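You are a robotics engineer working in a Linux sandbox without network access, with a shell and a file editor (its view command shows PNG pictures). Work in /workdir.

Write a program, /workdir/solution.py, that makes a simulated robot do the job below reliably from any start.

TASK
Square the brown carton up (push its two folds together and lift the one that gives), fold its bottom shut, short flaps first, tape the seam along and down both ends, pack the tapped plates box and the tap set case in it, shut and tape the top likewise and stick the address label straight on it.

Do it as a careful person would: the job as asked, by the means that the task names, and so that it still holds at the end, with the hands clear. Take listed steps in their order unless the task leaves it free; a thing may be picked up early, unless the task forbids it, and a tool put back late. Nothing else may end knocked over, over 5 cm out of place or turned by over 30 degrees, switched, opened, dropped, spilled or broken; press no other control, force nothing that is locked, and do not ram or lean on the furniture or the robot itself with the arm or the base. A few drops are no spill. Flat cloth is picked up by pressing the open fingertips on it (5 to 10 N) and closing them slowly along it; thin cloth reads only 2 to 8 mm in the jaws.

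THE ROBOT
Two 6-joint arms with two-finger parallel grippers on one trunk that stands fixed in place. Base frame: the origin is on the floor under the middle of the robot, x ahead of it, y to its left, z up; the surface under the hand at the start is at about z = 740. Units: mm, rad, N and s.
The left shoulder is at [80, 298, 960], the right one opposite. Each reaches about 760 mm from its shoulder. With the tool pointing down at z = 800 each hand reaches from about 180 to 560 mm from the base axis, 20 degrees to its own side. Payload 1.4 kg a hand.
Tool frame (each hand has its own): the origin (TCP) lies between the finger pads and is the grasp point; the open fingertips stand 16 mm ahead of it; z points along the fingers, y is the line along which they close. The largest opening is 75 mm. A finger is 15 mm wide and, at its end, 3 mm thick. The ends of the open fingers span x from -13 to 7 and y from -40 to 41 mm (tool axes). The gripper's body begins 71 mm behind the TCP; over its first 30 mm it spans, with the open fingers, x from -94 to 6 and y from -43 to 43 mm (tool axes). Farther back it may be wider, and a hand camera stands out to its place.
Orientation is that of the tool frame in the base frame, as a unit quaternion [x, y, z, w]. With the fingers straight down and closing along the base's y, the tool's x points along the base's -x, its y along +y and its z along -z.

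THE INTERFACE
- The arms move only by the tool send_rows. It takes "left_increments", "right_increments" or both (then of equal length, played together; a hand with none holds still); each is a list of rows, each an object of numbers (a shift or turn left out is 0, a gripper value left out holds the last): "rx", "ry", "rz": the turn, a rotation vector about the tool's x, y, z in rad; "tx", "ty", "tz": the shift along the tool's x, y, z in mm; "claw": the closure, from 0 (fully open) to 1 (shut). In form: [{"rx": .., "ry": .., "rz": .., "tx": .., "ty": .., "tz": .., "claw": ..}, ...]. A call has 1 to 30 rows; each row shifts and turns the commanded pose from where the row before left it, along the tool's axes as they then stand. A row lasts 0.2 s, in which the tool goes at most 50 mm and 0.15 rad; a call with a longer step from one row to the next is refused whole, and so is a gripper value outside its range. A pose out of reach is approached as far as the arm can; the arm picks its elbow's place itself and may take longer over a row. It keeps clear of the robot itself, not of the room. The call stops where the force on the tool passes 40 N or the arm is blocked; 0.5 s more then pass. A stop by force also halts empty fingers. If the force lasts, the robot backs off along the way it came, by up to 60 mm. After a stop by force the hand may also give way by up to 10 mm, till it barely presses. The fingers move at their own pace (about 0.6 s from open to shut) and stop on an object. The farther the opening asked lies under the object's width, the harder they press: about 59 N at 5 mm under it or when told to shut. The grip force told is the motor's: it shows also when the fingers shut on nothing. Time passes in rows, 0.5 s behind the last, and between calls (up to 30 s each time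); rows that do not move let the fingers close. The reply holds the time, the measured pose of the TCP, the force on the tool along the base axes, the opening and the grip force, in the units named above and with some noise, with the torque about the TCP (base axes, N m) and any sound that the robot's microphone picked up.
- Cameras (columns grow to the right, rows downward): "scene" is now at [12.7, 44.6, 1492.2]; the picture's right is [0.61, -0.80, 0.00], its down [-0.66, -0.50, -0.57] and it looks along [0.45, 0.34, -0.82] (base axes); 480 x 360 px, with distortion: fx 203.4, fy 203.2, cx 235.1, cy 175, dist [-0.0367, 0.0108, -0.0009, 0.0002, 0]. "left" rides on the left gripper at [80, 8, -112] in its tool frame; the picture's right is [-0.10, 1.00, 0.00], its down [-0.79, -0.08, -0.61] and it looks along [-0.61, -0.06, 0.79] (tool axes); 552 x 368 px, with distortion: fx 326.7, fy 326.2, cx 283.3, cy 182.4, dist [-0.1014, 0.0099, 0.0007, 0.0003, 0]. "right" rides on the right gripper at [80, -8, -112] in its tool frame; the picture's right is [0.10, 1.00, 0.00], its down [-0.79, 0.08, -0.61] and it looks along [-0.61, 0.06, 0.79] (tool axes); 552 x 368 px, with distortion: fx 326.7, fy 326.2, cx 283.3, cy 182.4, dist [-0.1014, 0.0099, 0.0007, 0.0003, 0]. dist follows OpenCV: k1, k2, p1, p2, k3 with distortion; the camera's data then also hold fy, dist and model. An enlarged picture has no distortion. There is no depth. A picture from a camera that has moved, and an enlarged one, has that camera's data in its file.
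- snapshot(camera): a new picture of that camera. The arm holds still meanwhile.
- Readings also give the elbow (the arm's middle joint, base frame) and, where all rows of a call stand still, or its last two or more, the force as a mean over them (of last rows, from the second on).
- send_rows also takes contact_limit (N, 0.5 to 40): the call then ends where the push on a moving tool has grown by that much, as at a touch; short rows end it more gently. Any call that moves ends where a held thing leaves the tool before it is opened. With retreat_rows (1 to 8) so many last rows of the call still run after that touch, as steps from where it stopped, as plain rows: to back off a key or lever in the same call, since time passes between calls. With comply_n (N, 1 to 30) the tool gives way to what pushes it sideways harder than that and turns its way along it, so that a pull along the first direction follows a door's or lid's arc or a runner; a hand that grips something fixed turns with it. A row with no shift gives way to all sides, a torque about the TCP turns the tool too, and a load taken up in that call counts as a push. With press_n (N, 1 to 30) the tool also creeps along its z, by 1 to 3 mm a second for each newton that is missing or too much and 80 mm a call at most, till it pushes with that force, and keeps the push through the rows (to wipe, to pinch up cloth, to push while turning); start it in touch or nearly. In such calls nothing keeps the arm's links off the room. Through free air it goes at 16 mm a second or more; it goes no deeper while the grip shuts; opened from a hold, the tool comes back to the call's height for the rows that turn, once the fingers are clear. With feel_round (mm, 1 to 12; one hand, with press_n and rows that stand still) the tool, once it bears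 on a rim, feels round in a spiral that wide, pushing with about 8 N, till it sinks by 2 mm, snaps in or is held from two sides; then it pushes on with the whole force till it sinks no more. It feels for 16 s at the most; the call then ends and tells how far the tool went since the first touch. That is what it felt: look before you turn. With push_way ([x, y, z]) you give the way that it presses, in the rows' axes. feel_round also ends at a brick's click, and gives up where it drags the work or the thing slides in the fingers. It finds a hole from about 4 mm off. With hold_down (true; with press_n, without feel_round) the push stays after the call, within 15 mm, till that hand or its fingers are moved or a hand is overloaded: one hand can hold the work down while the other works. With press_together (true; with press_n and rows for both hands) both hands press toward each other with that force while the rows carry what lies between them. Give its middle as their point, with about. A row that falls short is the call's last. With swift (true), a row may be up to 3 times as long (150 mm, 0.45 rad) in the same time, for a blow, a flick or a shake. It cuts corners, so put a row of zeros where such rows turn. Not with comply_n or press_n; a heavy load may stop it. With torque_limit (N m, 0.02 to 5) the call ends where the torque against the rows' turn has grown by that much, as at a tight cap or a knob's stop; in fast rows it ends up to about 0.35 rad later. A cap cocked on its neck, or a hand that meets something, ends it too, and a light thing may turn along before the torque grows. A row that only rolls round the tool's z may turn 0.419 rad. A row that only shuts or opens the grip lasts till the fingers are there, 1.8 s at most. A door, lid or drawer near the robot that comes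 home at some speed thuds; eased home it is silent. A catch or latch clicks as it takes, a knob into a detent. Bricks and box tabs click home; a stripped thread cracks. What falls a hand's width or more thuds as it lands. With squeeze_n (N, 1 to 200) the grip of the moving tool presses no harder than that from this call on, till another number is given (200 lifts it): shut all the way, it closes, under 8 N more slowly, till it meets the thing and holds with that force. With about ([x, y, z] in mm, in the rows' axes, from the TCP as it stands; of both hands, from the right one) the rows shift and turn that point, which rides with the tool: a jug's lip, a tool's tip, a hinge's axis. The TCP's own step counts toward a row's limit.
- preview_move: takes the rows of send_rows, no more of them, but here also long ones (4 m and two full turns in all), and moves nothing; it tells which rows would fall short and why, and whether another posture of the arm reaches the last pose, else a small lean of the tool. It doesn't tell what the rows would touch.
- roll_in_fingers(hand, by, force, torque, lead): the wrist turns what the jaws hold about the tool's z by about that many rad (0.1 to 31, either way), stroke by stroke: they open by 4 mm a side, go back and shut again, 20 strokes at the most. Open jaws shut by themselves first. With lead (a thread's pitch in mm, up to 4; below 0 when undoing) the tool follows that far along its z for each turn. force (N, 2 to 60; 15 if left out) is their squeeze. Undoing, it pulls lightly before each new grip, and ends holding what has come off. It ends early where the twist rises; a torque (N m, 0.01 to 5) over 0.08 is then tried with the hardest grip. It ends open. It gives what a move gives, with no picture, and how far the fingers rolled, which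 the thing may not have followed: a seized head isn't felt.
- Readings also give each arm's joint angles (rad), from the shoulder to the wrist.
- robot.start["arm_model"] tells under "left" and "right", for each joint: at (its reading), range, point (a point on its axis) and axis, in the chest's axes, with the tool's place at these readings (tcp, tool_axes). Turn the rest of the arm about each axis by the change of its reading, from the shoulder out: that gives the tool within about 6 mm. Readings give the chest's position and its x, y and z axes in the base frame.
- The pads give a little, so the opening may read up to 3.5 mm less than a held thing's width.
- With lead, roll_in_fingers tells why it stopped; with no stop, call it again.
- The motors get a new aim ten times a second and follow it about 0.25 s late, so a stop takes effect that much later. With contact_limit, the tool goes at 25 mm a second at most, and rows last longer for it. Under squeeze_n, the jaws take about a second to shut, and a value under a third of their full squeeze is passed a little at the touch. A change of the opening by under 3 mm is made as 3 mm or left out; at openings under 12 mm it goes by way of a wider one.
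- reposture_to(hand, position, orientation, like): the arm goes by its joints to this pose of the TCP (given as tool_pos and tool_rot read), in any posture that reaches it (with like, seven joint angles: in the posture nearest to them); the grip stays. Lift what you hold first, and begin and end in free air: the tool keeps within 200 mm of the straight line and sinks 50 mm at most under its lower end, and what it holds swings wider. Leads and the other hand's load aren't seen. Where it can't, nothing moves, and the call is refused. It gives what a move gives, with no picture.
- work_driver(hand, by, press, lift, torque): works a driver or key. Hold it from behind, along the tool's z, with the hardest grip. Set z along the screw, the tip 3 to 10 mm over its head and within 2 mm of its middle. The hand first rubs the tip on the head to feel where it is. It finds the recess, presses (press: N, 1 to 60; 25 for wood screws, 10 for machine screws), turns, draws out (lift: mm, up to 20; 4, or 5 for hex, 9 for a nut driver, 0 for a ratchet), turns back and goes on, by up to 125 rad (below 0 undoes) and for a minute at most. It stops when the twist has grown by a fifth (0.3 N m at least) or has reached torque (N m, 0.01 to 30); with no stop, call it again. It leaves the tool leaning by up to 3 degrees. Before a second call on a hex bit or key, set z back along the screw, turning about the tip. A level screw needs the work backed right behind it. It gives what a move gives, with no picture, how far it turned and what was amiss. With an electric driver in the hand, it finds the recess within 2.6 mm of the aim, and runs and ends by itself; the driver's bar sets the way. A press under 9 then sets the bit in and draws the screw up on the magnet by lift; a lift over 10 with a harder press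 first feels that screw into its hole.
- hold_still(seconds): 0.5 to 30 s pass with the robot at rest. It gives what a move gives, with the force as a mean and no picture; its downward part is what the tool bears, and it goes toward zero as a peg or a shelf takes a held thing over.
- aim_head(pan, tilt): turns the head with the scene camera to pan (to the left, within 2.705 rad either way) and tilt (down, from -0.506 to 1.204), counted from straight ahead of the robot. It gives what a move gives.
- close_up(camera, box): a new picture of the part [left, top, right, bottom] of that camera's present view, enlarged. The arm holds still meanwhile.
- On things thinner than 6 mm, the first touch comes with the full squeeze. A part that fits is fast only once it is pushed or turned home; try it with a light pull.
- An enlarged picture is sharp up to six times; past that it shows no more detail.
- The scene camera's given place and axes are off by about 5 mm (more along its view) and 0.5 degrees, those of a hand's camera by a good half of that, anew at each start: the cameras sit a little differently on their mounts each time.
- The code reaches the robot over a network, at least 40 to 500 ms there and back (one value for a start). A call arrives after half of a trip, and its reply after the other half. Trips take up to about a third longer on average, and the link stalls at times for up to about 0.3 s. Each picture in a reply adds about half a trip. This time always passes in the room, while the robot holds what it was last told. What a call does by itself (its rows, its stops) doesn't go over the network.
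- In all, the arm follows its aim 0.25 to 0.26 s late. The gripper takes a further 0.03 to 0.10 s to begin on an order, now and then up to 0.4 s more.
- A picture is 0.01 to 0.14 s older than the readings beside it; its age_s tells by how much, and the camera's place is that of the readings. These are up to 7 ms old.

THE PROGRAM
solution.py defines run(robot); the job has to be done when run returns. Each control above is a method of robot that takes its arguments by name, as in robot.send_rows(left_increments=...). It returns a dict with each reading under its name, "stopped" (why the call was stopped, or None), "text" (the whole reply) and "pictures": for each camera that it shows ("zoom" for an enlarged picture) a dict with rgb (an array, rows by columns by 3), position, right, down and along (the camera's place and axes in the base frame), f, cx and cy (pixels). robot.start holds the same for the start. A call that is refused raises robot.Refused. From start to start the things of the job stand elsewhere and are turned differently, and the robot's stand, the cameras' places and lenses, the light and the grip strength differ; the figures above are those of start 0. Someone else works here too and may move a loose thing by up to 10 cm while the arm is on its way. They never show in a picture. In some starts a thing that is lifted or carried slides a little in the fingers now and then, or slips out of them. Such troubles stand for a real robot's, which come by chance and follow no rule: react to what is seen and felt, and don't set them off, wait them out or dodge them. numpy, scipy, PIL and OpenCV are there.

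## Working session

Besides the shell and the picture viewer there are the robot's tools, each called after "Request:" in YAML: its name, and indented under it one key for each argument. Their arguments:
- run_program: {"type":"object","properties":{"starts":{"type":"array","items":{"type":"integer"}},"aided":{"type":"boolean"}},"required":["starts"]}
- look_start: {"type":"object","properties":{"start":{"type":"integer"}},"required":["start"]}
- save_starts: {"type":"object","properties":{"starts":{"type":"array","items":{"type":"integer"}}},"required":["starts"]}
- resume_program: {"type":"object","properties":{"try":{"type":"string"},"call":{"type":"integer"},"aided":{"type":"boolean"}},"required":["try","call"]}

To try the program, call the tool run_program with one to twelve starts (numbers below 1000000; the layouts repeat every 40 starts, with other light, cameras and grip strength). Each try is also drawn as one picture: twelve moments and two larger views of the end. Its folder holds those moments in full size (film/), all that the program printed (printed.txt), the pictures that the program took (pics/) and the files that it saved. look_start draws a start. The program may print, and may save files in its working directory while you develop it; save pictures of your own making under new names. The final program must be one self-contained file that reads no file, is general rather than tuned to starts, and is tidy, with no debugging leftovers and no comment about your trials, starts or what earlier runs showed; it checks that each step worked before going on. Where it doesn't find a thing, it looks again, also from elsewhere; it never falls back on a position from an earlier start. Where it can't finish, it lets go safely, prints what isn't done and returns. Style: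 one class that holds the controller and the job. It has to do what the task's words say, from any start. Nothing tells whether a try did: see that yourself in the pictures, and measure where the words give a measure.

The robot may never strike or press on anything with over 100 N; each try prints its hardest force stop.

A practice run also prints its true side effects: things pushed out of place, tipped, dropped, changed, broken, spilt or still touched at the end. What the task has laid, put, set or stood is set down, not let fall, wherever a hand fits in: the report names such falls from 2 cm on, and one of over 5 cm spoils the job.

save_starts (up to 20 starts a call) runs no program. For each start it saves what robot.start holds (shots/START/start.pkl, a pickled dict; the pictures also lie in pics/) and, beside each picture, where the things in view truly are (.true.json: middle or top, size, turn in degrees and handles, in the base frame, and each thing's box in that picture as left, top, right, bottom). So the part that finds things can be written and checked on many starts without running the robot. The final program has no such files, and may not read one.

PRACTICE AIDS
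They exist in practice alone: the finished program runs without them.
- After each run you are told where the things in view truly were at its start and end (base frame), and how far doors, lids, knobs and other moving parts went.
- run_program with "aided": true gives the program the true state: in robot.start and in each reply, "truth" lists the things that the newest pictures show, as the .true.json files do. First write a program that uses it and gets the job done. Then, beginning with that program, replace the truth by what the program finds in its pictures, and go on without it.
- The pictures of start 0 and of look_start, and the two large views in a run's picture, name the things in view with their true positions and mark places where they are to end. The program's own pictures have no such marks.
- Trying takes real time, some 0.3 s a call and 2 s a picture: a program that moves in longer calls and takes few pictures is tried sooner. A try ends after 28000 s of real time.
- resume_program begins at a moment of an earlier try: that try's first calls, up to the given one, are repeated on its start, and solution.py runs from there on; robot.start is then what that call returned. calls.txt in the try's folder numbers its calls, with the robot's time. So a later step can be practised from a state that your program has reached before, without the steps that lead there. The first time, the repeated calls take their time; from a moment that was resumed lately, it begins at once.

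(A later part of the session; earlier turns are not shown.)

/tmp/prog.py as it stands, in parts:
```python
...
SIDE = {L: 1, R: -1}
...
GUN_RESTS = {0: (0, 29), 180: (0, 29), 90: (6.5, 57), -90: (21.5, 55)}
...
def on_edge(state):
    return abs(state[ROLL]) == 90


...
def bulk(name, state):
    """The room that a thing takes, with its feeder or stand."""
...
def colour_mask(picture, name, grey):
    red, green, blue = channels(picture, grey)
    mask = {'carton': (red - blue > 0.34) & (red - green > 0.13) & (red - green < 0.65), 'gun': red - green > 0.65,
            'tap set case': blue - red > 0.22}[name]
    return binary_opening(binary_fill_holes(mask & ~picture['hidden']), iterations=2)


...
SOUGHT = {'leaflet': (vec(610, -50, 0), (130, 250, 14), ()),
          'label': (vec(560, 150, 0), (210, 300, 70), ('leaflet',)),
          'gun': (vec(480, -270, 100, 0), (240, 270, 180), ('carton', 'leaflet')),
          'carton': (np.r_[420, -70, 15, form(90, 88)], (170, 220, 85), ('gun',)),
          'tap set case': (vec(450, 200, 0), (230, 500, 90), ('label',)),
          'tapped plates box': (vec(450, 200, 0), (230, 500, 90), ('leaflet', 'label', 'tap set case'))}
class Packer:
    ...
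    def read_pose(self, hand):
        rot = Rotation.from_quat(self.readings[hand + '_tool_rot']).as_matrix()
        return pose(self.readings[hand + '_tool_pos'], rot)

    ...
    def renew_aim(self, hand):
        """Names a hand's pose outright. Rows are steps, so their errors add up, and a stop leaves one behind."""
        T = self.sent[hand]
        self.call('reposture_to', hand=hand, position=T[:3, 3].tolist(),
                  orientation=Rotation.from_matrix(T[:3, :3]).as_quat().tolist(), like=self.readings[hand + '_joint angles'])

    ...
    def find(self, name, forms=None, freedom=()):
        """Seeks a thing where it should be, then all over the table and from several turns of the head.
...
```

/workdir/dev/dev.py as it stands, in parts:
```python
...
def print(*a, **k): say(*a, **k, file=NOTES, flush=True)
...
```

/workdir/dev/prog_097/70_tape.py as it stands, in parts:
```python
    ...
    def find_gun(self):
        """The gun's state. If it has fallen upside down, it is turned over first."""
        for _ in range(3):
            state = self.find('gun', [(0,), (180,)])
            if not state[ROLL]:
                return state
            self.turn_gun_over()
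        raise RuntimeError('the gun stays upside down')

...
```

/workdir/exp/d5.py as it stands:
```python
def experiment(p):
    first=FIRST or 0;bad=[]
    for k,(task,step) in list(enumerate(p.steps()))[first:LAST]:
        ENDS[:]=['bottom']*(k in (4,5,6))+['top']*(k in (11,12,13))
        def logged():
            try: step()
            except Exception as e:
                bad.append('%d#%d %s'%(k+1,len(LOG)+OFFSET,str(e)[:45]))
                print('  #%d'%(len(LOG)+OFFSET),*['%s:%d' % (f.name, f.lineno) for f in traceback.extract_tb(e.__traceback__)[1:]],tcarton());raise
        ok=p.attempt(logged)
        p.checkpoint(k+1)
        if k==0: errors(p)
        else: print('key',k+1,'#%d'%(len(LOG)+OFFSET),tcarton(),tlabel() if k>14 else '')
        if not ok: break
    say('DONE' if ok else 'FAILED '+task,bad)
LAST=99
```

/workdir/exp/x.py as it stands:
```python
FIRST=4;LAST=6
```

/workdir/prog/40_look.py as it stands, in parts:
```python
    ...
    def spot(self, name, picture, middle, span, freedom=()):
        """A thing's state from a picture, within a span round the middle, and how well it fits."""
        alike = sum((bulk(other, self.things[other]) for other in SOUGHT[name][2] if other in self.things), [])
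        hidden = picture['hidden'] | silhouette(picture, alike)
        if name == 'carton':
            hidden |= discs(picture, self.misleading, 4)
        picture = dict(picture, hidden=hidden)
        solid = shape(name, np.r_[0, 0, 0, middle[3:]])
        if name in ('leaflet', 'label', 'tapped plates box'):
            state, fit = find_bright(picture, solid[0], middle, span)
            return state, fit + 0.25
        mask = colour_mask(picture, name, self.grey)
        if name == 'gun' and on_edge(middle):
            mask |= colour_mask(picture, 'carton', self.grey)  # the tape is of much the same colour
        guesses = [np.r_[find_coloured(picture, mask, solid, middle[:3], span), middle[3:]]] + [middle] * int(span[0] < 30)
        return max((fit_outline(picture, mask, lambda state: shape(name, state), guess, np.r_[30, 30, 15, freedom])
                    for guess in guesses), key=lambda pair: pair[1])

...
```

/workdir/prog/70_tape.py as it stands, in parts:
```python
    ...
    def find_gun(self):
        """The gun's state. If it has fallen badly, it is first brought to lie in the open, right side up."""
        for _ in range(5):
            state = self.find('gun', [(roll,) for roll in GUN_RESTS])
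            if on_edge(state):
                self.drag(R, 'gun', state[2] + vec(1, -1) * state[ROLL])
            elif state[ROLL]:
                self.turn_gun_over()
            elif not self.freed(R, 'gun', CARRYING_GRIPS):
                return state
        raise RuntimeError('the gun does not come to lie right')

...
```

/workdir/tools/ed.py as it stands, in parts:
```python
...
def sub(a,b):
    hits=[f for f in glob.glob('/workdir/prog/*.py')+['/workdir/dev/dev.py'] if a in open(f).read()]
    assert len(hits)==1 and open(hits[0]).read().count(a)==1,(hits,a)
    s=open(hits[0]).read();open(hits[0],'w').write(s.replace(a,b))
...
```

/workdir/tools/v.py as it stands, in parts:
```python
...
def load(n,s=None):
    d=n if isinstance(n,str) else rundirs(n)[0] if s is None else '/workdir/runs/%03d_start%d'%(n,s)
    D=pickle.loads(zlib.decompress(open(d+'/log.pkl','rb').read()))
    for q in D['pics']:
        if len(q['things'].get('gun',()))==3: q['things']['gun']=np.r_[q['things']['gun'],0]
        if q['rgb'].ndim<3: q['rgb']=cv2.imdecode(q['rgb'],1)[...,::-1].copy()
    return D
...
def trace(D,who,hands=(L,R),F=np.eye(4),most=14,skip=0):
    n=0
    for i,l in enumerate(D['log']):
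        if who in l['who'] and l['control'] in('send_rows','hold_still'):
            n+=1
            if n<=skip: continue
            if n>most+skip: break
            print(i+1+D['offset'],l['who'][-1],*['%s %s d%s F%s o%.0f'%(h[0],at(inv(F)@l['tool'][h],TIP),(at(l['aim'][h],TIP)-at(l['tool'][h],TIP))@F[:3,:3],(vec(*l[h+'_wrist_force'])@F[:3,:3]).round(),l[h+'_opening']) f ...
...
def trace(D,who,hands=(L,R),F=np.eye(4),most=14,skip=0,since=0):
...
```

```bash
cd /workdir && cat tools/ed.py && sed -n 285,305p prog/20_vision.py && ./show colour_mask && ./show fit_outline && cat prog/30_motion.py
```

```text
import glob
def sub(a,b):
    hits=[f for f in glob.glob('/workdir/prog/*.py')+['/workdir/dev/dev.py'] if a in open(f).read()]
    assert len(hits)==1 and open(hits[0]).read().count(a)==1,(hits,a)
    s=open(hits[0]).read();open(hits[0],'w').write(s.replace(a,b))
def put(code):
    """replace the def of the same name"""
    import re
    code=code.strip('\n')+'\n';head=re.match(r'( *)def (\w+)\(',code);ind=head.group(1)
    pat=re.compile(r'^%sdef %s\(.*?\n(?=\n*(?:^ {0,%d}\S|\Z))'%(ind,head.group(2),len(ind)),re.S|re.M)
    hits=[f for f in glob.glob('/workdir/prog/*.py') if pat.search(open(f).read())];assert len(hits)==1,(hits,head.group(2))
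    s=open(hits[0]).read();open(hits[0],'w').write(pat.sub(lambda m:code,s,1))
        guess = errors_of(shares)
        effects = [[miss(view, guess, step) for step in np.diag(PLAY)] - miss(view, guess) for view in views]
        fit = least_squares(misfit, shares, ftol=1e-2)
        shares = fit.x
    if fit.cost > 40 * len(views):
        raise RuntimeError('the cameras do not agree')
    return errors_of(shares)


# Where each thing is sought (middle and span of x, y and yaw), and the things that look like it.
SOUGHT = {'leaflet': (vec(610, -50, 0), (130, 250, 14), ()),
          'label': (vec(560, 150, 0), (210, 300, 70), ('leaflet',)),
          'gun': (vec(480, -270, 100, 0), (240, 270, 180), ('carton', 'leaflet')),
          'carton': (np.r_[420, -70, 15, form(90, 88)], (170, 220, 85), ('gun',)),
          'tap set case': (vec(450, 200, 0), (230, 500, 90), ('label',)),
          'tapped plates box': (vec(450, 200, 0), (230, 500, 90), ('leaflet', 'label', 'tap set case'))}
def colour_mask(picture, name, grey):
    red, green, blue = channels(picture, grey)
    mask = {'carton': (red - blue > 0.34) & (red - green > 0.13) & (red - green < 0.65), 'gun': red - green > 0.65,
            'tap set case': blue - red > 0.22}[name]
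    return binary_opening(binary_fill_holes(mask & ~picture['hidden']), iterations=2)

def fit_outline(picture, mask, solid_of, state, freedom):
    """The state near a given one whose solid has the mask's outline; and how well they agree, up to 1."""
    pixel = norm(vec(*state[:2], TABLE) - picture['pose'][:3, 3]) / picture['focus'][0]
    unseen = np.pad(binary_dilation(picture['hidden'], iterations=2)[2:-2, 2:-2], 2, constant_values=True)
    outside = distance_transform_edt(~(mask | unseen))
    rim = np.argwhere(border(mask) & ~unseen & silhouette(picture, solid_of(state), 35))[:, ::-1]
    rim = rim[::1 + len(rim) // 300]
    free = np.flatnonzero(freedom)
    shares = np.linspace(0, 1, 4)[:, None, None, None]

    def changed(change):
        return state + np.bincount(free, change * freedom[free], len(state))

    def misfit(change):
        pixels = project(picture, corners(solid_of(changed(change))))
        depths = []
        for box in pixels:
            hull = box[cv2.convexHull(np.float32(box), returnPoints=False)[:, 0]]
            normals = (np.roll(hull, -1, 0) - hull)[:, ::-1] * (1, -1)
            depths.append(((rim @ normals.T - (hull * normals).sum(1)) / (norm(normals) + 1e-9)).max(1))
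        edges = pixels[:, EDGES[:, 0]] * shares + pixels[:, EDGES[:, 1]] * (1 - shares)
        beyond = np.maximum(sample(outside, edges, 0).ravel() - 0.5, 0)
        return np.r_[(np.min(depths, 0) + 0.5) * pixel, 0.5 * beyond * pixel, 3 * change]

    change = np.zeros(len(free))
    for loss in ('soft_l1', 'cauchy'):
        change = least_squares(misfit, change, loss=loss, f_scale=2, xtol=1e-3, ftol=1e-4, max_nfev=25).x
    solid = solid_of(changed(change))
    model = silhouette(picture, solid) & ~unseen
    spilt = mask & silhouette(picture, solid, 35) & ~binary_fill_holes(silhouette(picture, solid, 2)) & ~unseen
    outline = border(binary_fill_holes(silhouette(picture, solid))) & ~unseen
    met = (distance_transform_edt(~border(mask))[outline] * pixel < 4).sum() / max(outline.sum(), 20)
    return changed(change), (met + (model & mask).sum() / max((model | spilt).sum(), 50)) / 2



class Packer:
    """Drives the robot through the job."""

    def __init__(self, robot):
        self.robot = robot
        self.readings = dict(robot.start)
        self.heard = ''
        self.random = np.random.default_rng(0)
        self.errors = {part: np.zeros(6) for part in USUAL_ERRORS}
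        self.sent = {hand: self.read_pose(hand) for hand in SIDE}
        self.things = {}  # the state of each thing that stands on the table
        self.held = {}  # for a hand, the name of what it holds and the tool's pose in that thing's frame
        self.lifted = {}  # for a hand, its pose just after it took that thing up
        self.pan = self.scene = self.grey = self.edge = None
        self.misleading = None  # balls on what would mislead a search for the carton by its colour
        self.gun_home = None

    # Readings and rows. All poses are true ones; only read_pose and sent are in the motors' terms.

    def call(self, control, **arguments):
        reply = getattr(self.robot, control)(**arguments)
        self.readings.update(reply)
        self.heard += str(reply.get('heard') or '')
        return reply

    def read_pose(self, hand):
        rot = Rotation.from_quat(self.readings[hand + '_tool_rot']).as_matrix()
        return pose(self.readings[hand + '_tool_pos'], rot)

    def opening(self, hand):
        return self.readings[hand + '_opening']

    def tool(self, hand):
        return true_tool(hand, ik(hand, self.read_pose(hand)), self.errors)

    def aim(self, hand):
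        return true_tool(hand, ik(hand, self.sent[hand]), self.errors)

    def motors(self, hand, T):
        """The pose to be sent for a true one. Where a joint would pass its end, the tool leans about its tip."""
        q = ik(hand, inv(stand(hand, self.errors)) @ T) - np.radians(self.errors[hand + ' joints'])
        sent = wanted = fk(hand, q + sag(hand, q))
        for _ in range(20):
            q = ik(hand, sent)
            if (JOINT_LOW < q).all() and (q < JOINT_HIGH).all() and norm(rotvec(inv(wanted) @ sent)) < 0.3:
                return sent
            sent = tip_pose(at(wanted, TIP), fk(hand, np.clip(q, JOINT_LOW + 0.01, JOINT_HIGH - 0.01))[:3, :3])
        raise RuntimeError(f"a pose is out of the {hand} hand's reach")

    def slack(self, hand, T):
        """How many degrees the nearest joint is from its end at a pose."""
        q = ik(hand, inv(stand(hand, self.errors)) @ T) - np.radians(self.errors[hand + ' joints'])
        return np.degrees(min((q - JOINT_LOW).min(), (JOINT_HIGH - q).min(), q[2] - FOREARM_BEND - 0.2)) - 1

    def play(self, paths, openings=None, **options):
        """Sends each hand through its poses, one a row."""
        for first in range(0, max(map(len, paths.values())), 30):
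            arguments, sent = {}, dict(self.sent)
            for hand, path in paths.items():
                rows = arguments[hand + '_increments'] = []
                for T in path[first:first + 30]:
                    goal = self.motors(hand, T)
                    step = inv(sent[hand]) @ goal
                    rows.append(dict(zip(('rx', 'ry', 'rz', 'tx', 'ty', 'tz'), np.r_[rotvec(step), step[:3, 3]].tolist())))
                    if openings and hand in openings:
                        rows[-1]['claw'] = float(np.clip(1 - openings[hand] / 75, 0, 1))
                    sent[hand] = goal
            reply = self.call('send_rows', **arguments, **options)
            self.sent = sent
            if 'held thing left' in str(reply['stopped']):
                self.held.pop(L if 'left hand' in reply['stopped'] else R, None)
            if reply['stopped'] or 'out of reach' in reply['text']:
                self.sent.update({hand: self.read_pose(hand) for hand in (SIDE if reply['stopped'] else paths)})
                raise RuntimeError(reply['stopped'] or 'a pose was out of reach')

    def move(self, goals, speed=150, openings=None, **options):
        """Takes the hands in step along straight lines, each to a pose or through a list of them."""
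        goals = {hand: goal if isinstance(goal, list) else [goal] for hand, goal in goals.items()}
        paths = {hand: [self.aim(hand)] for hand in goals}
        for leg in range(max(map(len, goals.values()))):
            ends = {hand: (paths[hand][-1], goal[min(leg, len(goal) - 1)]) for hand, goal in goals.items()}
            steps = [inv(A) @ B for A, B in ends.values()]
            count = 1 + int(max(max(norm(D[:3, 3]) / (0.2 * speed), norm(rotvec(D)) / 0.12) for D in steps))
            for hand, (A, B) in ends.items():
                paths[hand] += [between(A, B, (row + 1) / count) for row in range(count)]
        self.play({hand: path[1:] for hand, path in paths.items()}, openings, **options)

    def push_on(self, goals, **options):
        """Like move, but the joints keep the tension that they have, so a hand under load gets there."""
        most = vec(0.02, 0.025, 0.025, 0.22, 0.22, 0.15)
        tensed = {}
        for hand, goal in goals.items():
            tension = np.clip(ik(hand, self.aim(hand)) - ik(hand, self.tool(hand)), -most, most)
            tensed[hand] = [fk(hand, ik(hand, T) + tension) for T in (goal if isinstance(goal, list) else [goal])]
        self.move(tensed, **options)

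    def bear_down(self, hand, command, enough):
        """Goes through the commands for ever greater forces until the hand feels that it presses hard enough."""
        for force in range(6, 31, 3):
            self.move({hand: command(force)}, 40)
            if self.readings[hand + '_wrist_force'][2] > enough:
                return
        raise RuntimeError(f'the {hand} hand finds nothing to press on')

    def renew_aim(self, hand):
        """Names a hand's pose outright. Rows are steps, so their errors add up, and a stop leaves one behind."""
        T = self.sent[hand]
        self.call('reposture_to', hand=hand, position=T[:3, 3].tolist(),
                  orientation=Rotation.from_matrix(T[:3, :3]).as_quat().tolist(), like=self.readings[hand + '_joint angles'])

    def relax(self, *hands):
        self.move({hand: self.tool(hand) for hand in hands}, speed=80)

    def grip(self, hand, opening, squeeze=200):
        self.play({hand: [self.aim(hand)] * 6}, {hand: opening}, squeeze_n=squeeze)
        return self.opening(hand)

    def wait(self, seconds):
        self.call('hold_still', seconds=seconds)

    # Ways through free air

    def obstacles(self, *but):
        return ROBOT + sum((bulk(name, state) for name, state in self.things.items() if name not in but), [])

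    def balls(self, hand, T=None, opening=None):
        q = ik(hand, self.tool(hand) if T is None else T)
        balls = arm_balls(hand, q, self.opening(hand) if opening is None else opening)
        return np.vstack([balls, self.load(hand, q)])

    def load(self, hand, q):
        if hand not in self.held:
            return np.zeros((0, 4))
        name, grip = self.held[hand]
        return np.pad(at(fk(hand, q) @ inv(grip), LOADS[name]), ((0, 0), (0, 1)))

    def room(self, hand, poses, opening, solid):
        """How well a hand gets through poses: its least gap from a solid, cut where a joint nears its end."""
        slack = min(self.slack(hand, T) for T in poses)
        if slack < 0:
            return slack - 100
        return min(2 * slack, min(gap(self.balls(hand, T, opening), solid) for T in poses))

    def routes(self, hand, goal, opening):
        """Yields lists of joint angles that lead a hand to a pose past all that is known, by few and short detours."""
        solid, other = self.obstacles() + TABLE_TOP, self.balls(OTHER[hand])

        def clearance(q):
            balls = np.vstack([arm_balls(hand, q, opening), self.load(hand, q)])
            return min(gap(balls, solid), (cdist(balls[:, :3], other[:, :3]) - balls[:, 3:] - other[:, 3]).min() - 20)

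        def free(a, b):
            for q in np.linspace(a, b, 2 + int(abs(b - a) @ reach / 20)):
                if clearance(q) < min(22, *(near - 3 + abs(q - end) @ reach / 12 for end, near in ends)):
                    return False
            return True

        reach = vec(400, 400, 330, 240, 180, 100)
        start, end = ik(hand, self.aim(hand)), ik(hand, goal)
        ends = [(start, clearance(start)), (end, clearance(end))]
        if free(start, end):
            yield [start, end]
            return
        trees = [[start]], [[end]]
        for attempt in range(1500):
            grown, met = trees[attempt % 2], trees[1 - attempt % 2]
            way = grown[int(len(grown) * self.random.random() ** 3)]
            via = way[-1] + self.random.normal(0, self.random.uniform(20, 130) / reach)
            via = np.clip(via, np.maximum(JOINT_LOW + 0.15, (-1.3, -0.4, 0.7, -2, -1.3, -3)), JOINT_HIGH - 0.2)
            if np.allclose(ik(hand, fk(hand, via)), via) and clearance(via) > 22 and free(way[-1], via):
                grown.append(way + [via])
                for rest in met[:1] + sorted(met[1:], key=lambda w: abs(w[-1] - via) @ reach)[:2]:
                    if free(via, rest[-1]):
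                        yield (grown[-1] + rest[::-1])[::-1 if attempt % 2 else 1]

    def travel(self, hand, goal, opening=None):
        """Takes a hand through free air to a pose. A load is kept low and over the free part of the table."""
        def risk(way):
            line = np.array([self.load(hand, q)[:, :3].mean(0) for a, b in zip(way, way[1:]) for q in np.linspace(a, b, 8)])
            x, y, z = line[1:].T
            astray = np.maximum.reduce([self.edge + 50 - x, -340 - y, (x - 440) * (y > 50), 0 * x])
            return norm(np.diff(line, axis=0)) @ (z - TABLE + 3 * astray)

        ways = self.routes(hand, goal, max(self.opening(hand), opening or 0))
        way = min(itertools.islice(ways, 8), key=risk, default=None) if hand in self.held else next(ways, None)
        if way is None:
            raise RuntimeError(f'the {hand} hand finds no free way')
        path = []
        for a, b in zip(way, way[1:]):
            fine = [fk(hand, q) for q in np.linspace(a, b, 21)]
            steps = [inv(A) @ B for A, B in zip(fine, fine[1:])]
            count = 1 + int(20 * max(max(norm(D[:3, 3]) / 42, norm(rotvec(D)) / 0.13) for D in steps))
            path += [fk(hand, q) for q in np.linspace(a, b, count + 1)]
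        self.play({hand: path}, None if opening is None else {hand: opening})

    def stand_clear(self, *hands):
        """Takes the hands out of the scene camera's view; one with a load waits low over where it took it."""
        for hand in hands or SIDE:
            goal = self.lifted[hand] if hand in self.held else fk(hand, vec(0.75 * SIDE[hand], -0.05, 1.75, 1.2, 0, 0))
            if norm(goal[:3, 3] - self.aim(hand)[:3, 3]) > 30:
                self.travel(hand, goal)
                if hand not in self.held:
                    self.renew_aim(hand)
```

```bash
cd /workdir && python3 - <<'E'
exec(open('tools/ed.py').read())
sub("(240, 270, 180), ('carton', 'leaflet')),","(240, 270, 180), ()),")
sub("""        alike = sum((bulk(other, self.things[other]) for other in SOUGHT[name][2] if other in self.things), [])
""","""        shows_tape = name == 'gun' and on_edge(middle)  # which has much the colour of the carton
        others = ('carton', 'leaflet') if shows_tape else SOUGHT[name][2]
        alike = sum((bulk(other, self.things[other]) for other in others if other in self.things), [])
""")
sub("""        if name == 'gun' and on_edge(middle):
            mask |= colour_mask(picture, 'carton', self.grey)  # the tape is of much the same colour
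""","""        if shows_tape:
            mask |= colour_mask(picture, 'carton', self.grey)
""")
sub("""            state = self.find('gun', [(roll,) for roll in GUN_RESTS])
""","""            try:
                state = self.find('gun', [(0,), (180,)])
            except RuntimeError:
                state = self.find('gun', [(-90,), (90,)])
""")
E
grep -n "" runs/097_start97/notes.txt | cut -c1-220 | sed -n 1,40p; grep -n "" runs/097_start100/notes.txt | cut -c1-220 | sed -n 1,16p
```

```text
1:label [ 3.5 -5.5 -0.2] gun [-3.9 -1.1  0.5] carton [-0.  -2.1 -0.3] tap se [ 2.6 -4.2 -0.8] tapped [ 2.1 -1.9 -0.7] 
2:key 2 #231 [406.    9.5 813.5] yaw -5 tilt 0 wall []  STALE 
3:key 3 #260 [385.5   2.5 856. ] yaw 0 tilt 90 wall [90.4]  
4:key 4 #271 [405.5 -31.  856. ] yaw 57 tilt 90 wall []  STALE 
5:key 5 #299 [407.  -31.5 856. ] yaw 58 tilt 90 wall [90.0] [0, 0, 0, 93] 
6:key 6 #336 [403. -38. 856.] yaw 59 tilt 90 wall [87.8] [51, 52, 88, 93] 
7:key 7 #415 [404.5 -41.  856. ] yaw 59 tilt 90 wall [87.9] [90, 90, 90, 93] 
8:key 8 #462 [406.    3.5 787. ] yaw -2 tilt 90 wall []  STALE 
9:key 9 #473 [406.  -30.5 787. ] yaw 57 tilt 90 wall []  STALE 
10:key 10 #490 [406.  -30.5 787. ] yaw 57 tilt 90 wall []  STALE 
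11:  #498 ['pack', 'approach', 'travel'] stopped in row 12 (left hand): the held thing left the tool; the commanded pose is now the measured one ['heard: thud']
12:  #498 <lambda>:1837 pack:1725 approach:1132 travel:1020 play:901 [405.5 -31.  787. ] yaw 57 tilt 90 wall [87.9] 
13:Trouble: stopped in row 12 (left hand): the held thing left the tool; the commanded pose is now the measured one
14:  #517 ['park', 'pick', 'move'] stopped in row 8 (left hand): the force on the tool passed its limit at 47 N (the readings are from after the  []
15:  #517 <lambda>:1837 pack:1722 park:1267 pick:1218 move:913 play:901 [405.5 -31.  787. ] yaw 57 tilt 90 wall [87.9] 
16:Trouble: stopped in row 8 (left hand): the force on the tool passed its limit at 47 N (the readings are from after the stop); the commanded pose is now the measured one
17:  #535 ['park', 'pick', 'move'] stopped in row 8 (left hand): the force on the tool passed its limit at 50 N (the readings are from after the  []
18:  #535 <lambda>:1837 pack:1722 park:1267 pick:1218 move:913 play:901 [405.5 -31.  787. ] yaw 57 tilt 90 wall [87.9] 
19:Trouble: stopped in row 8 (left hand): the force on the tool passed its limit at 50 N (the readings are from after the stop); the commanded pose is now the measured one
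20:  #553 ['park', 'pick', 'move'] stopped in row 8 (left hand): the force on the tool passed its limit at 54 N (the readings are from after the  []
21:  #553 <lambda>:1837 pack:1722 park:1267 pick:1218 move:913 play:901 [405.5 -31.  787. ] yaw 57 tilt 90 wall [87.9] 
22:Trouble: stopped in row 8 (left hand): the force on the tool passed its limit at 54 N (the readings are from after the stop); the commanded pose is now the measured one
23:  #571 ['park', 'pick', 'move'] stopped in row 8 (left hand): the force on the tool passed its limit at 52 N (the readings are from after the  []
24:  #571 <lambda>:1837 pack:1722 park:1267 pick:1218 move:913 play:901 [405.5 -31.  787. ] yaw 57 tilt 90 wall [87.9] 
25:Trouble: stopped in row 8 (left hand): the force on the tool passed its limit at 52 N (the readings are from after the stop); the commanded pose is now the measured one
26:  #589 ['park', 'pick', 'move'] stopped in row 8 (left hand): the force on the tool passed its limit at 50 N (the readings are from after the  []
27:  #589 <lambda>:1837 pack:1722 park:1267 pick:1218 move:913 play:901 [405.5 -31.  787. ] yaw 57 tilt 90 wall [87.9] 
28:Trouble: stopped in row 8 (left hand): the force on the tool passed its limit at 50 N (the readings are from after the stop); the commanded pose is now the measured one
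29:key 11 #599 [406.  -30.5 787. ] yaw 57 tilt 90 wall []  STALE 
30:calls 604 pics 177 cpu 55
1:label [-4.   7.2  0.9] gun [5.3 8.7 1.3] carton [1.9 4.  0.7] tap se [-4.7  5.5  0.7] tapped [-5.6  4.1  0.6] 
2:key 2 #231 [398.   43.5 813.5] yaw 0 tilt 0 wall [91.4]  STALE 
3:key 3 #260 [391.  -2. 856.] yaw -4 tilt 90 wall [88.8]  STALE 
4:key 4 #271 [405.5 -39.5 856. ] yaw 56 tilt 90 wall []  STALE 
5:key 5 #298 [405.5 -40.  856. ] yaw 56 tilt 90 wall [90.6] [0, 0, 0, 93] 
6:key 6 #335 [403.  -42.5 856. ] yaw 56 tilt 90 wall [87.3] [51, 52, 89, 93] 
7:  #380 ['tape', 'run_tape', 'travel'] stopped in row 23 (right hand): the held thing left the tool; the commanded pose is now the measured one []
8:  #380 tape:1690 run_tape:1649 travel:1020 play:901 [407.5 -44.5 856. ] yaw 56 tilt 90 wall [87.2] [88, 88, 90, 93]
9:Trouble: stopped in row 23 (right hand): the held thing left the tool; the commanded pose is now the measured one
10:  #422 tape:1689 take_gun:1614 find_gun:1584 find:1110 [405.  -42.5 856. ] yaw 56 tilt 90 wall [] [53, 53, 89, 93] STALE
11:Trouble: the gun is not to be seen
12:  #464 tape:1689 take_gun:1614 find_gun:1584 find:1110 [405.  -42.5 856. ] yaw 56 tilt 90 wall [] [53, 53, 89, 93] STALE
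13:Trouble: the gun is not to be seen
14:  #506 tape:1689 take_gun:1614 find_gun:1584 find:1110 [405.  -42.5 856. ] yaw 56 tilt 90 wall [] [53, 53, 89, 93] STALE
15:Trouble: the gun is not to be seen
16:  #548 tape:1689 take_gun:1614 find_gun:1584 find:1110 [405.  -42.5 856. ] yaw 56 tilt 90 wall [] [53, 53, 89, 93] STALE
```

```bash
cd /workdir && python3 - <<'E'
exec(open('tools/v.py').read())
for s,a,b in ((97,492,516),(100,380,402)):
    D=load(97,s);print({k:v[0] for k,v in D['saved'].items()})
    for i in range(a,b): print(i+1,D['log'][i]['control'],D['log'][i]['who'][-3:])
E
```

```text
{1: 141, 2: 231, 3: 260, 4: 271, 5: 299, 6: 336, 7: 415, 8: 462, 9: 473, 10: 490, 11: 599, 'end': 599}
493 send_rows ['pick', 'approach', 'travel']
494 snapshot ['still_there', 'picture', 'picture']
495 send_rows ['pack', 'pick', 'move']
496 send_rows ['pack', 'pick', 'grip']
497 send_rows ['pack', 'pick', 'move']
498 send_rows ['pack', 'approach', 'travel']
499 send_rows ['let_go', 'relax', 'move']
500 send_rows ['works', 'let_go', 'grip']
501 send_rows ['let_go', 'relax', 'move']
502 send_rows ['works', 'let_go', 'grip']
503 send_rows ['works', 'let_go', 'move']
504 send_rows ['let_go', 'stand_clear', 'travel']
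505 reposture_to ['let_go', 'stand_clear', 'renew_aim']
506 send_rows ['works', 'let_go', 'move']
507 send_rows ['let_go', 'stand_clear', 'travel']
508 reposture_to ['let_go', 'stand_clear', 'renew_aim']
509 close_up ['view', 'picture', 'picture']
510 close_up ['view', 'picture', 'picture']
511 close_up ['view', 'picture', 'picture']
512 close_up ['view', 'picture', 'picture']
513 close_up ['view', 'picture', 'picture']
514 close_up ['view', 'picture', 'picture']
515 send_rows ['pick', 'approach', 'travel']
516 snapshot ['still_there', 'picture', 'picture']
{1: 141, 2: 231, 3: 260, 4: 271, 5: 298, 6: 335, 7: 600, 'end': 600}
381 send_rows ['let_go', 'relax', 'move']
382 send_rows ['works', 'let_go', 'grip']
383 send_rows ['let_go', 'relax', 'move']
384 send_rows ['works', 'let_go', 'grip']
385 send_rows ['works', 'let_go', 'move']
386 send_rows ['let_go', 'stand_clear', 'travel']
387 reposture_to ['let_go', 'stand_clear', 'renew_aim']
388 send_rows ['works', 'let_go', 'move']
389 send_rows ['let_go', 'stand_clear', 'travel']
390 reposture_to ['let_go', 'stand_clear', 'renew_aim']
391 close_up ['view', 'picture', 'picture']
392 close_up ['view', 'picture', 'picture']
393 close_up ['view', 'picture', 'picture']
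394 close_up ['view', 'picture', 'picture']
395 close_up ['view', 'picture', 'picture']
396 close_up ['view', 'picture', 'picture']
397 close_up ['view', 'picture', 'picture']
398 close_up ['view', 'picture', 'picture']
399 close_up ['view', 'picture', 'picture']
400 close_up ['view', 'picture', 'picture']
401 close_up ['view', 'picture', 'picture']
402 close_up ['view', 'picture', 'picture']
```

```bash
cd /workdir && cat > exp/mid.py <<'E'

_experiment=experiment
def experiment(p):
    for n in GONE: p.things.pop(n,None)
    for h in SIDE:
        p.sent[h]=p.read_pose(h);p.renew_aim(h)
    _experiment(p)
E
echo "
OFFSET=508;GONE=['tapped plates box'];LAST=11" > exp/x.py; ./build -r 097_start97 10 exp/d5.py exp/mid.py exp/x.py
```

```text
resume 097_start97 490
```

Request:
resume_program:
  try: "097_start97"
  call: 508
  aided: true

```text
start 97: the program ran to its end; ended at 942 s after 48 calls; force stops 0; side effects: none; picture: runs/098_start97/film.png
truly, at the start (base frame, mm): brown carton middle [372.0, -23.0, 742.0], turned -84.0 degrees; tapped plates box middle [286.0, 150.0, 762.0], turned 138.0 degrees; brown carton inside top [333.0, -27.0, 813.0], turned -84.0 degrees; tap set case middle [483.0, 198.0, 754.0], turned 113.0 degrees; address label middle [612.0, 228.0, 815.0], turned -96.0 degrees; brown carton front bottom flap middle [291.0, -32.0, 742.0], turned to 0.0 degrees (shut 90.0, open 0.0); brown carton left bottom flap middle [292.0, -1.0, 748.0], turned to 0.0 degrees (shut 90.0, open 0.0); brown carton back bottom flap middle [306.0, -171.0, 751.0], turned to 0.0 degrees (shut 90.0, open 0.0); brown carton left wall middle [369.0, 7.0, 748.0], turned to 2.0 degrees (shut 90.0, open 0.0); brown carton back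 wall middle [387.0, -162.0, 751.0], turned to 178.0 degrees (shut 90.0, open 0.0); brown carton front top flap middle [453.0, -14.0, 742.0], turned to 0.0 degrees (shut 90.0, open 0.0); brown carton left top flap middle [446.0, 15.0, 748.0], turned to 0.0 degrees (shut 90.0, open 0.0); brown carton back top flap middle [468.0, -153.0, 751.0], turned to 0.0 degrees (shut 90.0, open 0.0); thick washer middle [213.0, 451.0, 774.0], turned 0.0 degrees; label feeder middle [638.0, 225.0, 777.0], turned -96.0 degrees; leaflet middle [719.0, -84.0, 873.0], turned -85.0 degrees
truly, at the end (base frame, mm): brown carton middle [443.0, 30.0, 787.0], turned -33.0 degrees; tapped plates box middle [368.0, -44.0, 769.0], turned 150.0 degrees; brown carton inside top [403.0, -30.0, 748.0], turned -33.0 degrees; tap set case middle [397.0, 8.0, 761.0], turned 148.0 degrees; address label middle [612.0, 228.0, 815.0], turned -96.0 degrees
truly, parts that move: brown carton front bottom flap turns from 90 (shut) to 0 (open) degrees: 0 at the start, 0 to 90.4 on the way, 90.2 at the end; brown carton left bottom flap turns from 90 (shut) to 0 (open) degrees: 0 at the start, -1.1 to 100.9 on the way, 89.8 at the end; brown carton back bottom flap turns from 90 (shut) to 0 (open) degrees: 0 at the start, 0 to 90.4 on the way, 90.2 at the end; brown carton left wall turns from 90 (shut) to 0 (open) degrees: 2 at the start, 2 to 135 on the way, 87.9 at the end; brown carton back wall turns from 90 (shut) to 0 (open) degrees: 178 at the start, 45 to 178 on the way, 92.1 at the end; brown carton front top flap turns from 90 (shut) to 0 (open) degrees: 0 at the start, -1.2 to 6.8 on the way, 1.1 at the end; brown carton left top flap turns from 90 (shut) to 0 (open) degrees: 0 at the start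, 0 to 2.9 on the way, 1.4 at the end; brown carton back top flap turns from 90 (shut) to 0 (open) degrees: 0 at the start, -0.6 to 5.9 on the way, 0.1 at the end
DONE []
```

```bash
cd /workdir && cat runs/098_start97/notes.txt; python3 - <<'E'
exec(open('tools/v.py').read())
D=load(98)
trace(D,'drag',hands=(L,))
for i,l in enumerate(D['log']):
    t=[t for t in l.get('truth') or [] if 'plates' in t['name']]
    if t and l['control']=='send_rows' and i<26: print(i,l['who'][-2:],t[0]['centre'],t[0]['yaw'],t[0]['tilt'])
E
echo "
OFFSET=390;GONE=['gun'];LAST=7" > exp/x.py; ./build -r 097_start100 6 exp/d5.py exp/mid.py exp/x.py
```

```text
key 11 #551 [405.5 -31.5 787. ] yaw 57 tilt 90 wall []  STALE 
calls 48 pics 14 cpu 3
517 travel l[538 181 826] d[-277 308 167] F[-3 1 -2] o0 [405.5 -31.  787. ] y57.0 t90 w[87.9]
518 move l[470 157 784] d[68 23 41] F[5 1 13] o0 [405.5 -31.  787. ] y57.0 t90 w[87.9]
519 move l[474 159 786] d[-33 -8 -13] F[0 1 1] o0 [405.5 -31.  787. ] y57.0 t90 w[87.9]
520 move l[470 159 833] d[0 -2 -49] F[0 0 0] o0 [405.5 -31.  787. ] y57.0 t90 w[87.9]
8 ['drag', 'travel'] [536.0, 185.0, 762.0] 111.0 0
9 ['drag', 'move'] [478.0, 165.0, 762.0] 115.0 0
10 ['relax', 'move'] [478.0, 165.0, 762.0] 115.0 0
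11 ['drag', 'move'] [478.0, 165.0, 762.0] 115.0 0
12 ['stand_clear', 'travel'] [478.0, 165.0, 762.0] 115.0 0
15 ['approach', 'travel'] [478.0, 165.0, 762.0] 115.0 0
17 ['pick', 'move'] [478.0, 165.0, 762.0] 115.0 0
18 ['pick', 'grip'] [478.0, 165.0, 763.0] 115.0 0
19 ['pick', 'move'] [479.0, 164.0, 800.0] 115.0 0
20 ['put', 'travel'] [358.0, 302.0, 799.0] -179.0 0
21 ['put', 'move'] [360.0, 302.0, 793.0] -179.0 1
22 ['put', 'move'] [360.0, 302.0, 785.0] -179.0 1
23 ['put', 'move'] [359.0, 302.0, 777.0] -179.0 1
24 ['put', 'move'] [360.0, 302.0, 769.0] -179.0 1
25 ['put', 'move'] [360.0, 302.0, 763.0] -179.0 0
resume 097_start100 335
```

Request:
resume_program:
  try: "097_start100"
  call: 390
  aided: true

```text
start 100: the program ran to its end; ended at 908 s after 154 calls; force stops 0; side effects: none; picture: runs/099_start100/film.png
truly, at the start (base frame, mm): brown carton middle [452.0, -61.0, 742.0], turned -113.0 degrees; tapped plates box middle [380.0, 312.0, 762.0], turned -20.0 degrees; brown carton inside top [416.0, -46.0, 813.0], turned -113.0 degrees; tap set case middle [488.0, 255.0, 754.0], turned 99.0 degrees; address label middle [650.0, 207.0, 815.0], turned -67.0 degrees; brown carton back bottom flap middle [322.0, -158.0, 751.0], turned to 0.0 degrees (shut 90.0, open 0.0); brown carton front bottom flap middle [377.0, -29.0, 742.0], turned to 0.0 degrees (shut 90.0, open 0.0); brown carton left bottom flap middle [393.0, -3.0, 748.0], turned to 0.0 degrees (shut 90.0, open 0.0); brown carton back wall middle [397.0, -190.0, 751.0], turned to 178.0 degrees (shut 90.0, open 0.0); brown carton left wall middle [464.0, -34.0, 748.0], turned to 2.0 degrees (shut 90.0, open 0.0); brown carton back top flap middle [472.0,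 -222.0, 751.0], turned to 0.0 degrees (shut 90.0, open 0.0); brown carton front top flap middle [527.0, -93.0, 742.0], turned to 0.0 degrees (shut 90.0, open 0.0); brown carton left top flap middle [535.0, -64.0, 748.0], turned to 0.0 degrees (shut 90.0, open 0.0); label feeder middle [674.0, 217.0, 777.0], turned -67.0 degrees; red tape gun middle [471.0, -387.0, 769.0], turned 14.0 degrees
truly, at the end (base frame, mm): brown carton middle [362.0, -102.0, 856.0], turned -34.0 degrees; tapped plates box middle [370.0, 377.0, 762.0], turned 0.0 degrees; brown carton inside top [402.0, -42.0, 896.0], turned -34.0 degrees; tap set case middle [370.0, 495.0, 754.0], turned -1.0 degrees; address label middle [650.0, 207.0, 815.0], turned -67.0 degrees
truly, parts that move: brown carton back bottom flap turns from 90 (shut) to 0 (open) degrees: 0 at the start, -0.4 to 90.4 on the way, 90.3 at the end; brown carton front bottom flap turns from 90 (shut) to 0 (open) degrees: 0 at the start, 0 to 90.4 on the way, 90.3 at the end; brown carton left bottom flap turns from 90 (shut) to 0 (open) degrees: 0 at the start, -0.8 to 100.2 on the way, 90 at the end; brown carton back wall turns from 90 (shut) to 0 (open) degrees: 178 at the start, 45 to 178 on the way, 92.6 at the end; brown carton left wall turns from 90 (shut) to 0 (open) degrees: 2 at the start, 2 to 135 on the way, 87.4 at the end; brown carton back top flap turns from 90 (shut) to 0 (open) degrees: 0 at the start, -0.5 to 5.8 on the way, -0 at the end; brown carton front top flap turns from 90 (shut) to 0 (open) degrees: 0 at the start, -1.2 to 9.2 on the way, 1.9 at the end; brown carton left top flap turns from 90 (shut) to 0 (open) degrees: 0 at the start, 0 to 0 on the way, 0 at the end
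DONE []
```

```bash
cd /workdir && cat runs/099_start100/notes.txt; python3 - <<'E'
exec(open('tools/v.py').read())
D=load(99)
trace(D,'drag',hands=(R,))
last=None
for i,l in enumerate(D['log']):
    t=[t for t in l.get('truth') or [] if 'gun' in t['name']]
    if t and i<110 and t[0]['centre']!=last and 'put' not in l['who']: print(i,l['who'][-3:],t[0]['centre'],t[0]['yaw'],t[0]['tilt']);last=t[0]['centre']
E
```

```text
  there? gun right False [-11.3   3.   -0.4] 0.91 pic 40
  there? gun right False [-11.1   1.8  -0.4] 0.90 pic 45
  there? gun right False [-12.1  -1.2  -0.1] 0.90 pic 50
key 7 #539 [404.5 -44.  856. ] yaw 56 tilt 90 wall [87.4] [90, 90, 90, 93] 
calls 154 pics 68 cpu 22
430 travel r[393 -168 888] d[-130 -319 105] F[0 0 1] o0 [405.  -42.5 856. ] y56.0 t90 w[87.4]
431 move r[339 -255 842] d[54 85 48] F[1 0 0] o0 w[87.4]
432 move r[339 -255 842] d[1 1 0] F[0 1 1] o0 w[87.4]
433 move r[338 -256 891] d[1 1 -49] F[0 0 -1] o0 w[]
0 ['_run_code', 'experiment', 'renew_aim'] [424.0, -191.0, 789.0] 152.0 90
40 ['find_gun', 'drag', 'move'] [405.0, -213.0, 768.0] 158.0 174
41 ['drag', 'relax', 'move'] [406.0, -211.0, 767.0] 158.0 176
42 ['find_gun', 'drag', 'move'] [405.0, -214.0, 768.0] 158.0 174
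43 ['find', 'stand_clear', 'travel'] [405.0, -214.0, 767.0] 157.0 175
45 ['view', 'picture', 'picture'] [406.0, -213.0, 767.0] 157.0 176
46 ['view', 'picture', 'picture'] [405.0, -215.0, 767.0] 157.0 175
48 ['view', 'picture', 'picture'] [406.0, -214.0, 767.0] 157.0 176
49 ['view', 'picture', 'picture'] [405.0, -216.0, 767.0] 157.0 175
51 ['pick', 'approach', 'travel'] [405.0, -218.0, 767.0] 157.0 175
52 ['still_there', 'picture', 'picture'] [405.0, -217.0, 767.0] 157.0 176
53 ['find', 'stand_clear', 'travel'] [405.0, -219.0, 767.0] 157.0 175
58 ['view', 'picture', 'picture'] [404.0, -221.0, 768.0] 157.0 174
59 ['pick', 'approach', 'travel'] [405.0, -221.0, 767.0] 157.0 176
60 ['still_there', 'picture', 'picture'] [404.0, -222.0, 768.0] 157.0 174
61 ['find', 'stand_clear', 'travel'] [405.0, -222.0, 767.0] 156.0 176
62 ['find', 'stand_clear', 'renew_aim'] [404.0, -224.0, 767.0] 156.0 175
63 ['view', 'picture', 'picture'] [405.0, -223.0, 767.0] 156.0 176
64 ['view', 'picture', 'picture'] [404.0, -224.0, 768.0] 156.0 174
65 ['view', 'picture', 'picture'] [405.0, -224.0, 767.0] 156.0 176
66 ['view', 'picture', 'picture'] [404.0, -225.0, 768.0] 156.0 174
67 ['pick', 'approach', 'travel'] [405.0, -225.0, 767.0] 156.0 176
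68 ['still_there', 'picture', 'picture'] [404.0, -226.0, 767.0] 156.0 174
69 ['turn_gun_over', 'pick', 'move'] [404.0, -227.0, 767.0] 156.0 175
70 ['turn_gun_over', 'pick', 'grip'] [405.0, -226.0, 767.0] 158.0 176
71 ['turn_gun_over', 'pick', 'move'] [403.0, -221.0, 784.0] 156.0 171
72 ['find_gun', 'turn_gun_over', 'move'] [483.0, -245.0, 926.0] 113.0 98
74 ['find_gun', 'turn_gun_over', 'travel'] [405.0, -388.0, 888.0] 38.0 68
75 ['find_gun', 'turn_gun_over', 'move'] [433.0, -378.0, 879.0] 34.0 61
76 ['find_gun', 'turn_gun_over', 'grip'] [435.0, -378.0, 876.0] 33.0 58
77 ['find_gun', 'turn_gun_over', 'move'] [383.0, -407.0, 773.0] 39.0 6
78 ['turn_gun_over', 'release', 'grip'] [381.0, -408.0, 769.0] 40.0 0
85 ['take_gun', 'pick', 'move'] [381.0, -408.0, 771.0] 40.0 2
86 ['take_gun', 'pick', 'grip'] [382.0, -406.0, 771.0] 41.0 2
87 ['take_gun', 'pick', 'move'] [382.0, -407.0, 810.0] 40.0 3
95 ['tape', 'run_tape', 'travel'] [586.0, -379.0, 1113.0] -63.0 86
96 ['tape', 'run_tape', 'travel'] [570.0, -154.0, 1039.0] 138.0 91
97 ['run_tape', 'roll', 'move'] [571.0, -153.0, 980.0] 139.0 91
98 ['run_tape', 'roll', 'move'] [556.0, -143.0, 978.0] 138.0 91
99 ['run_tape', 'roll', 'move'] [555.0, -144.0, 1022.0] 141.0 90
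100 ['run_tape', 'roll', 'move'] [531.0, -126.0, 1069.0] 139.0 91
101 ['run_tape', 'roll', 'move'] [535.0, -125.0, 1052.0] 133.0 91
102 ['run_tape', 'roll', 'move'] [511.0, -105.0, 1056.0] 91.0 92
107 ['run_tape', 'bear_down', 'move'] [510.0, -105.0, 1056.0] 98.0 92
```

```bash
cd /workdir && ./build exp/d5.py && cp -r prog dev/prog_100
```

```text
(no output)
```

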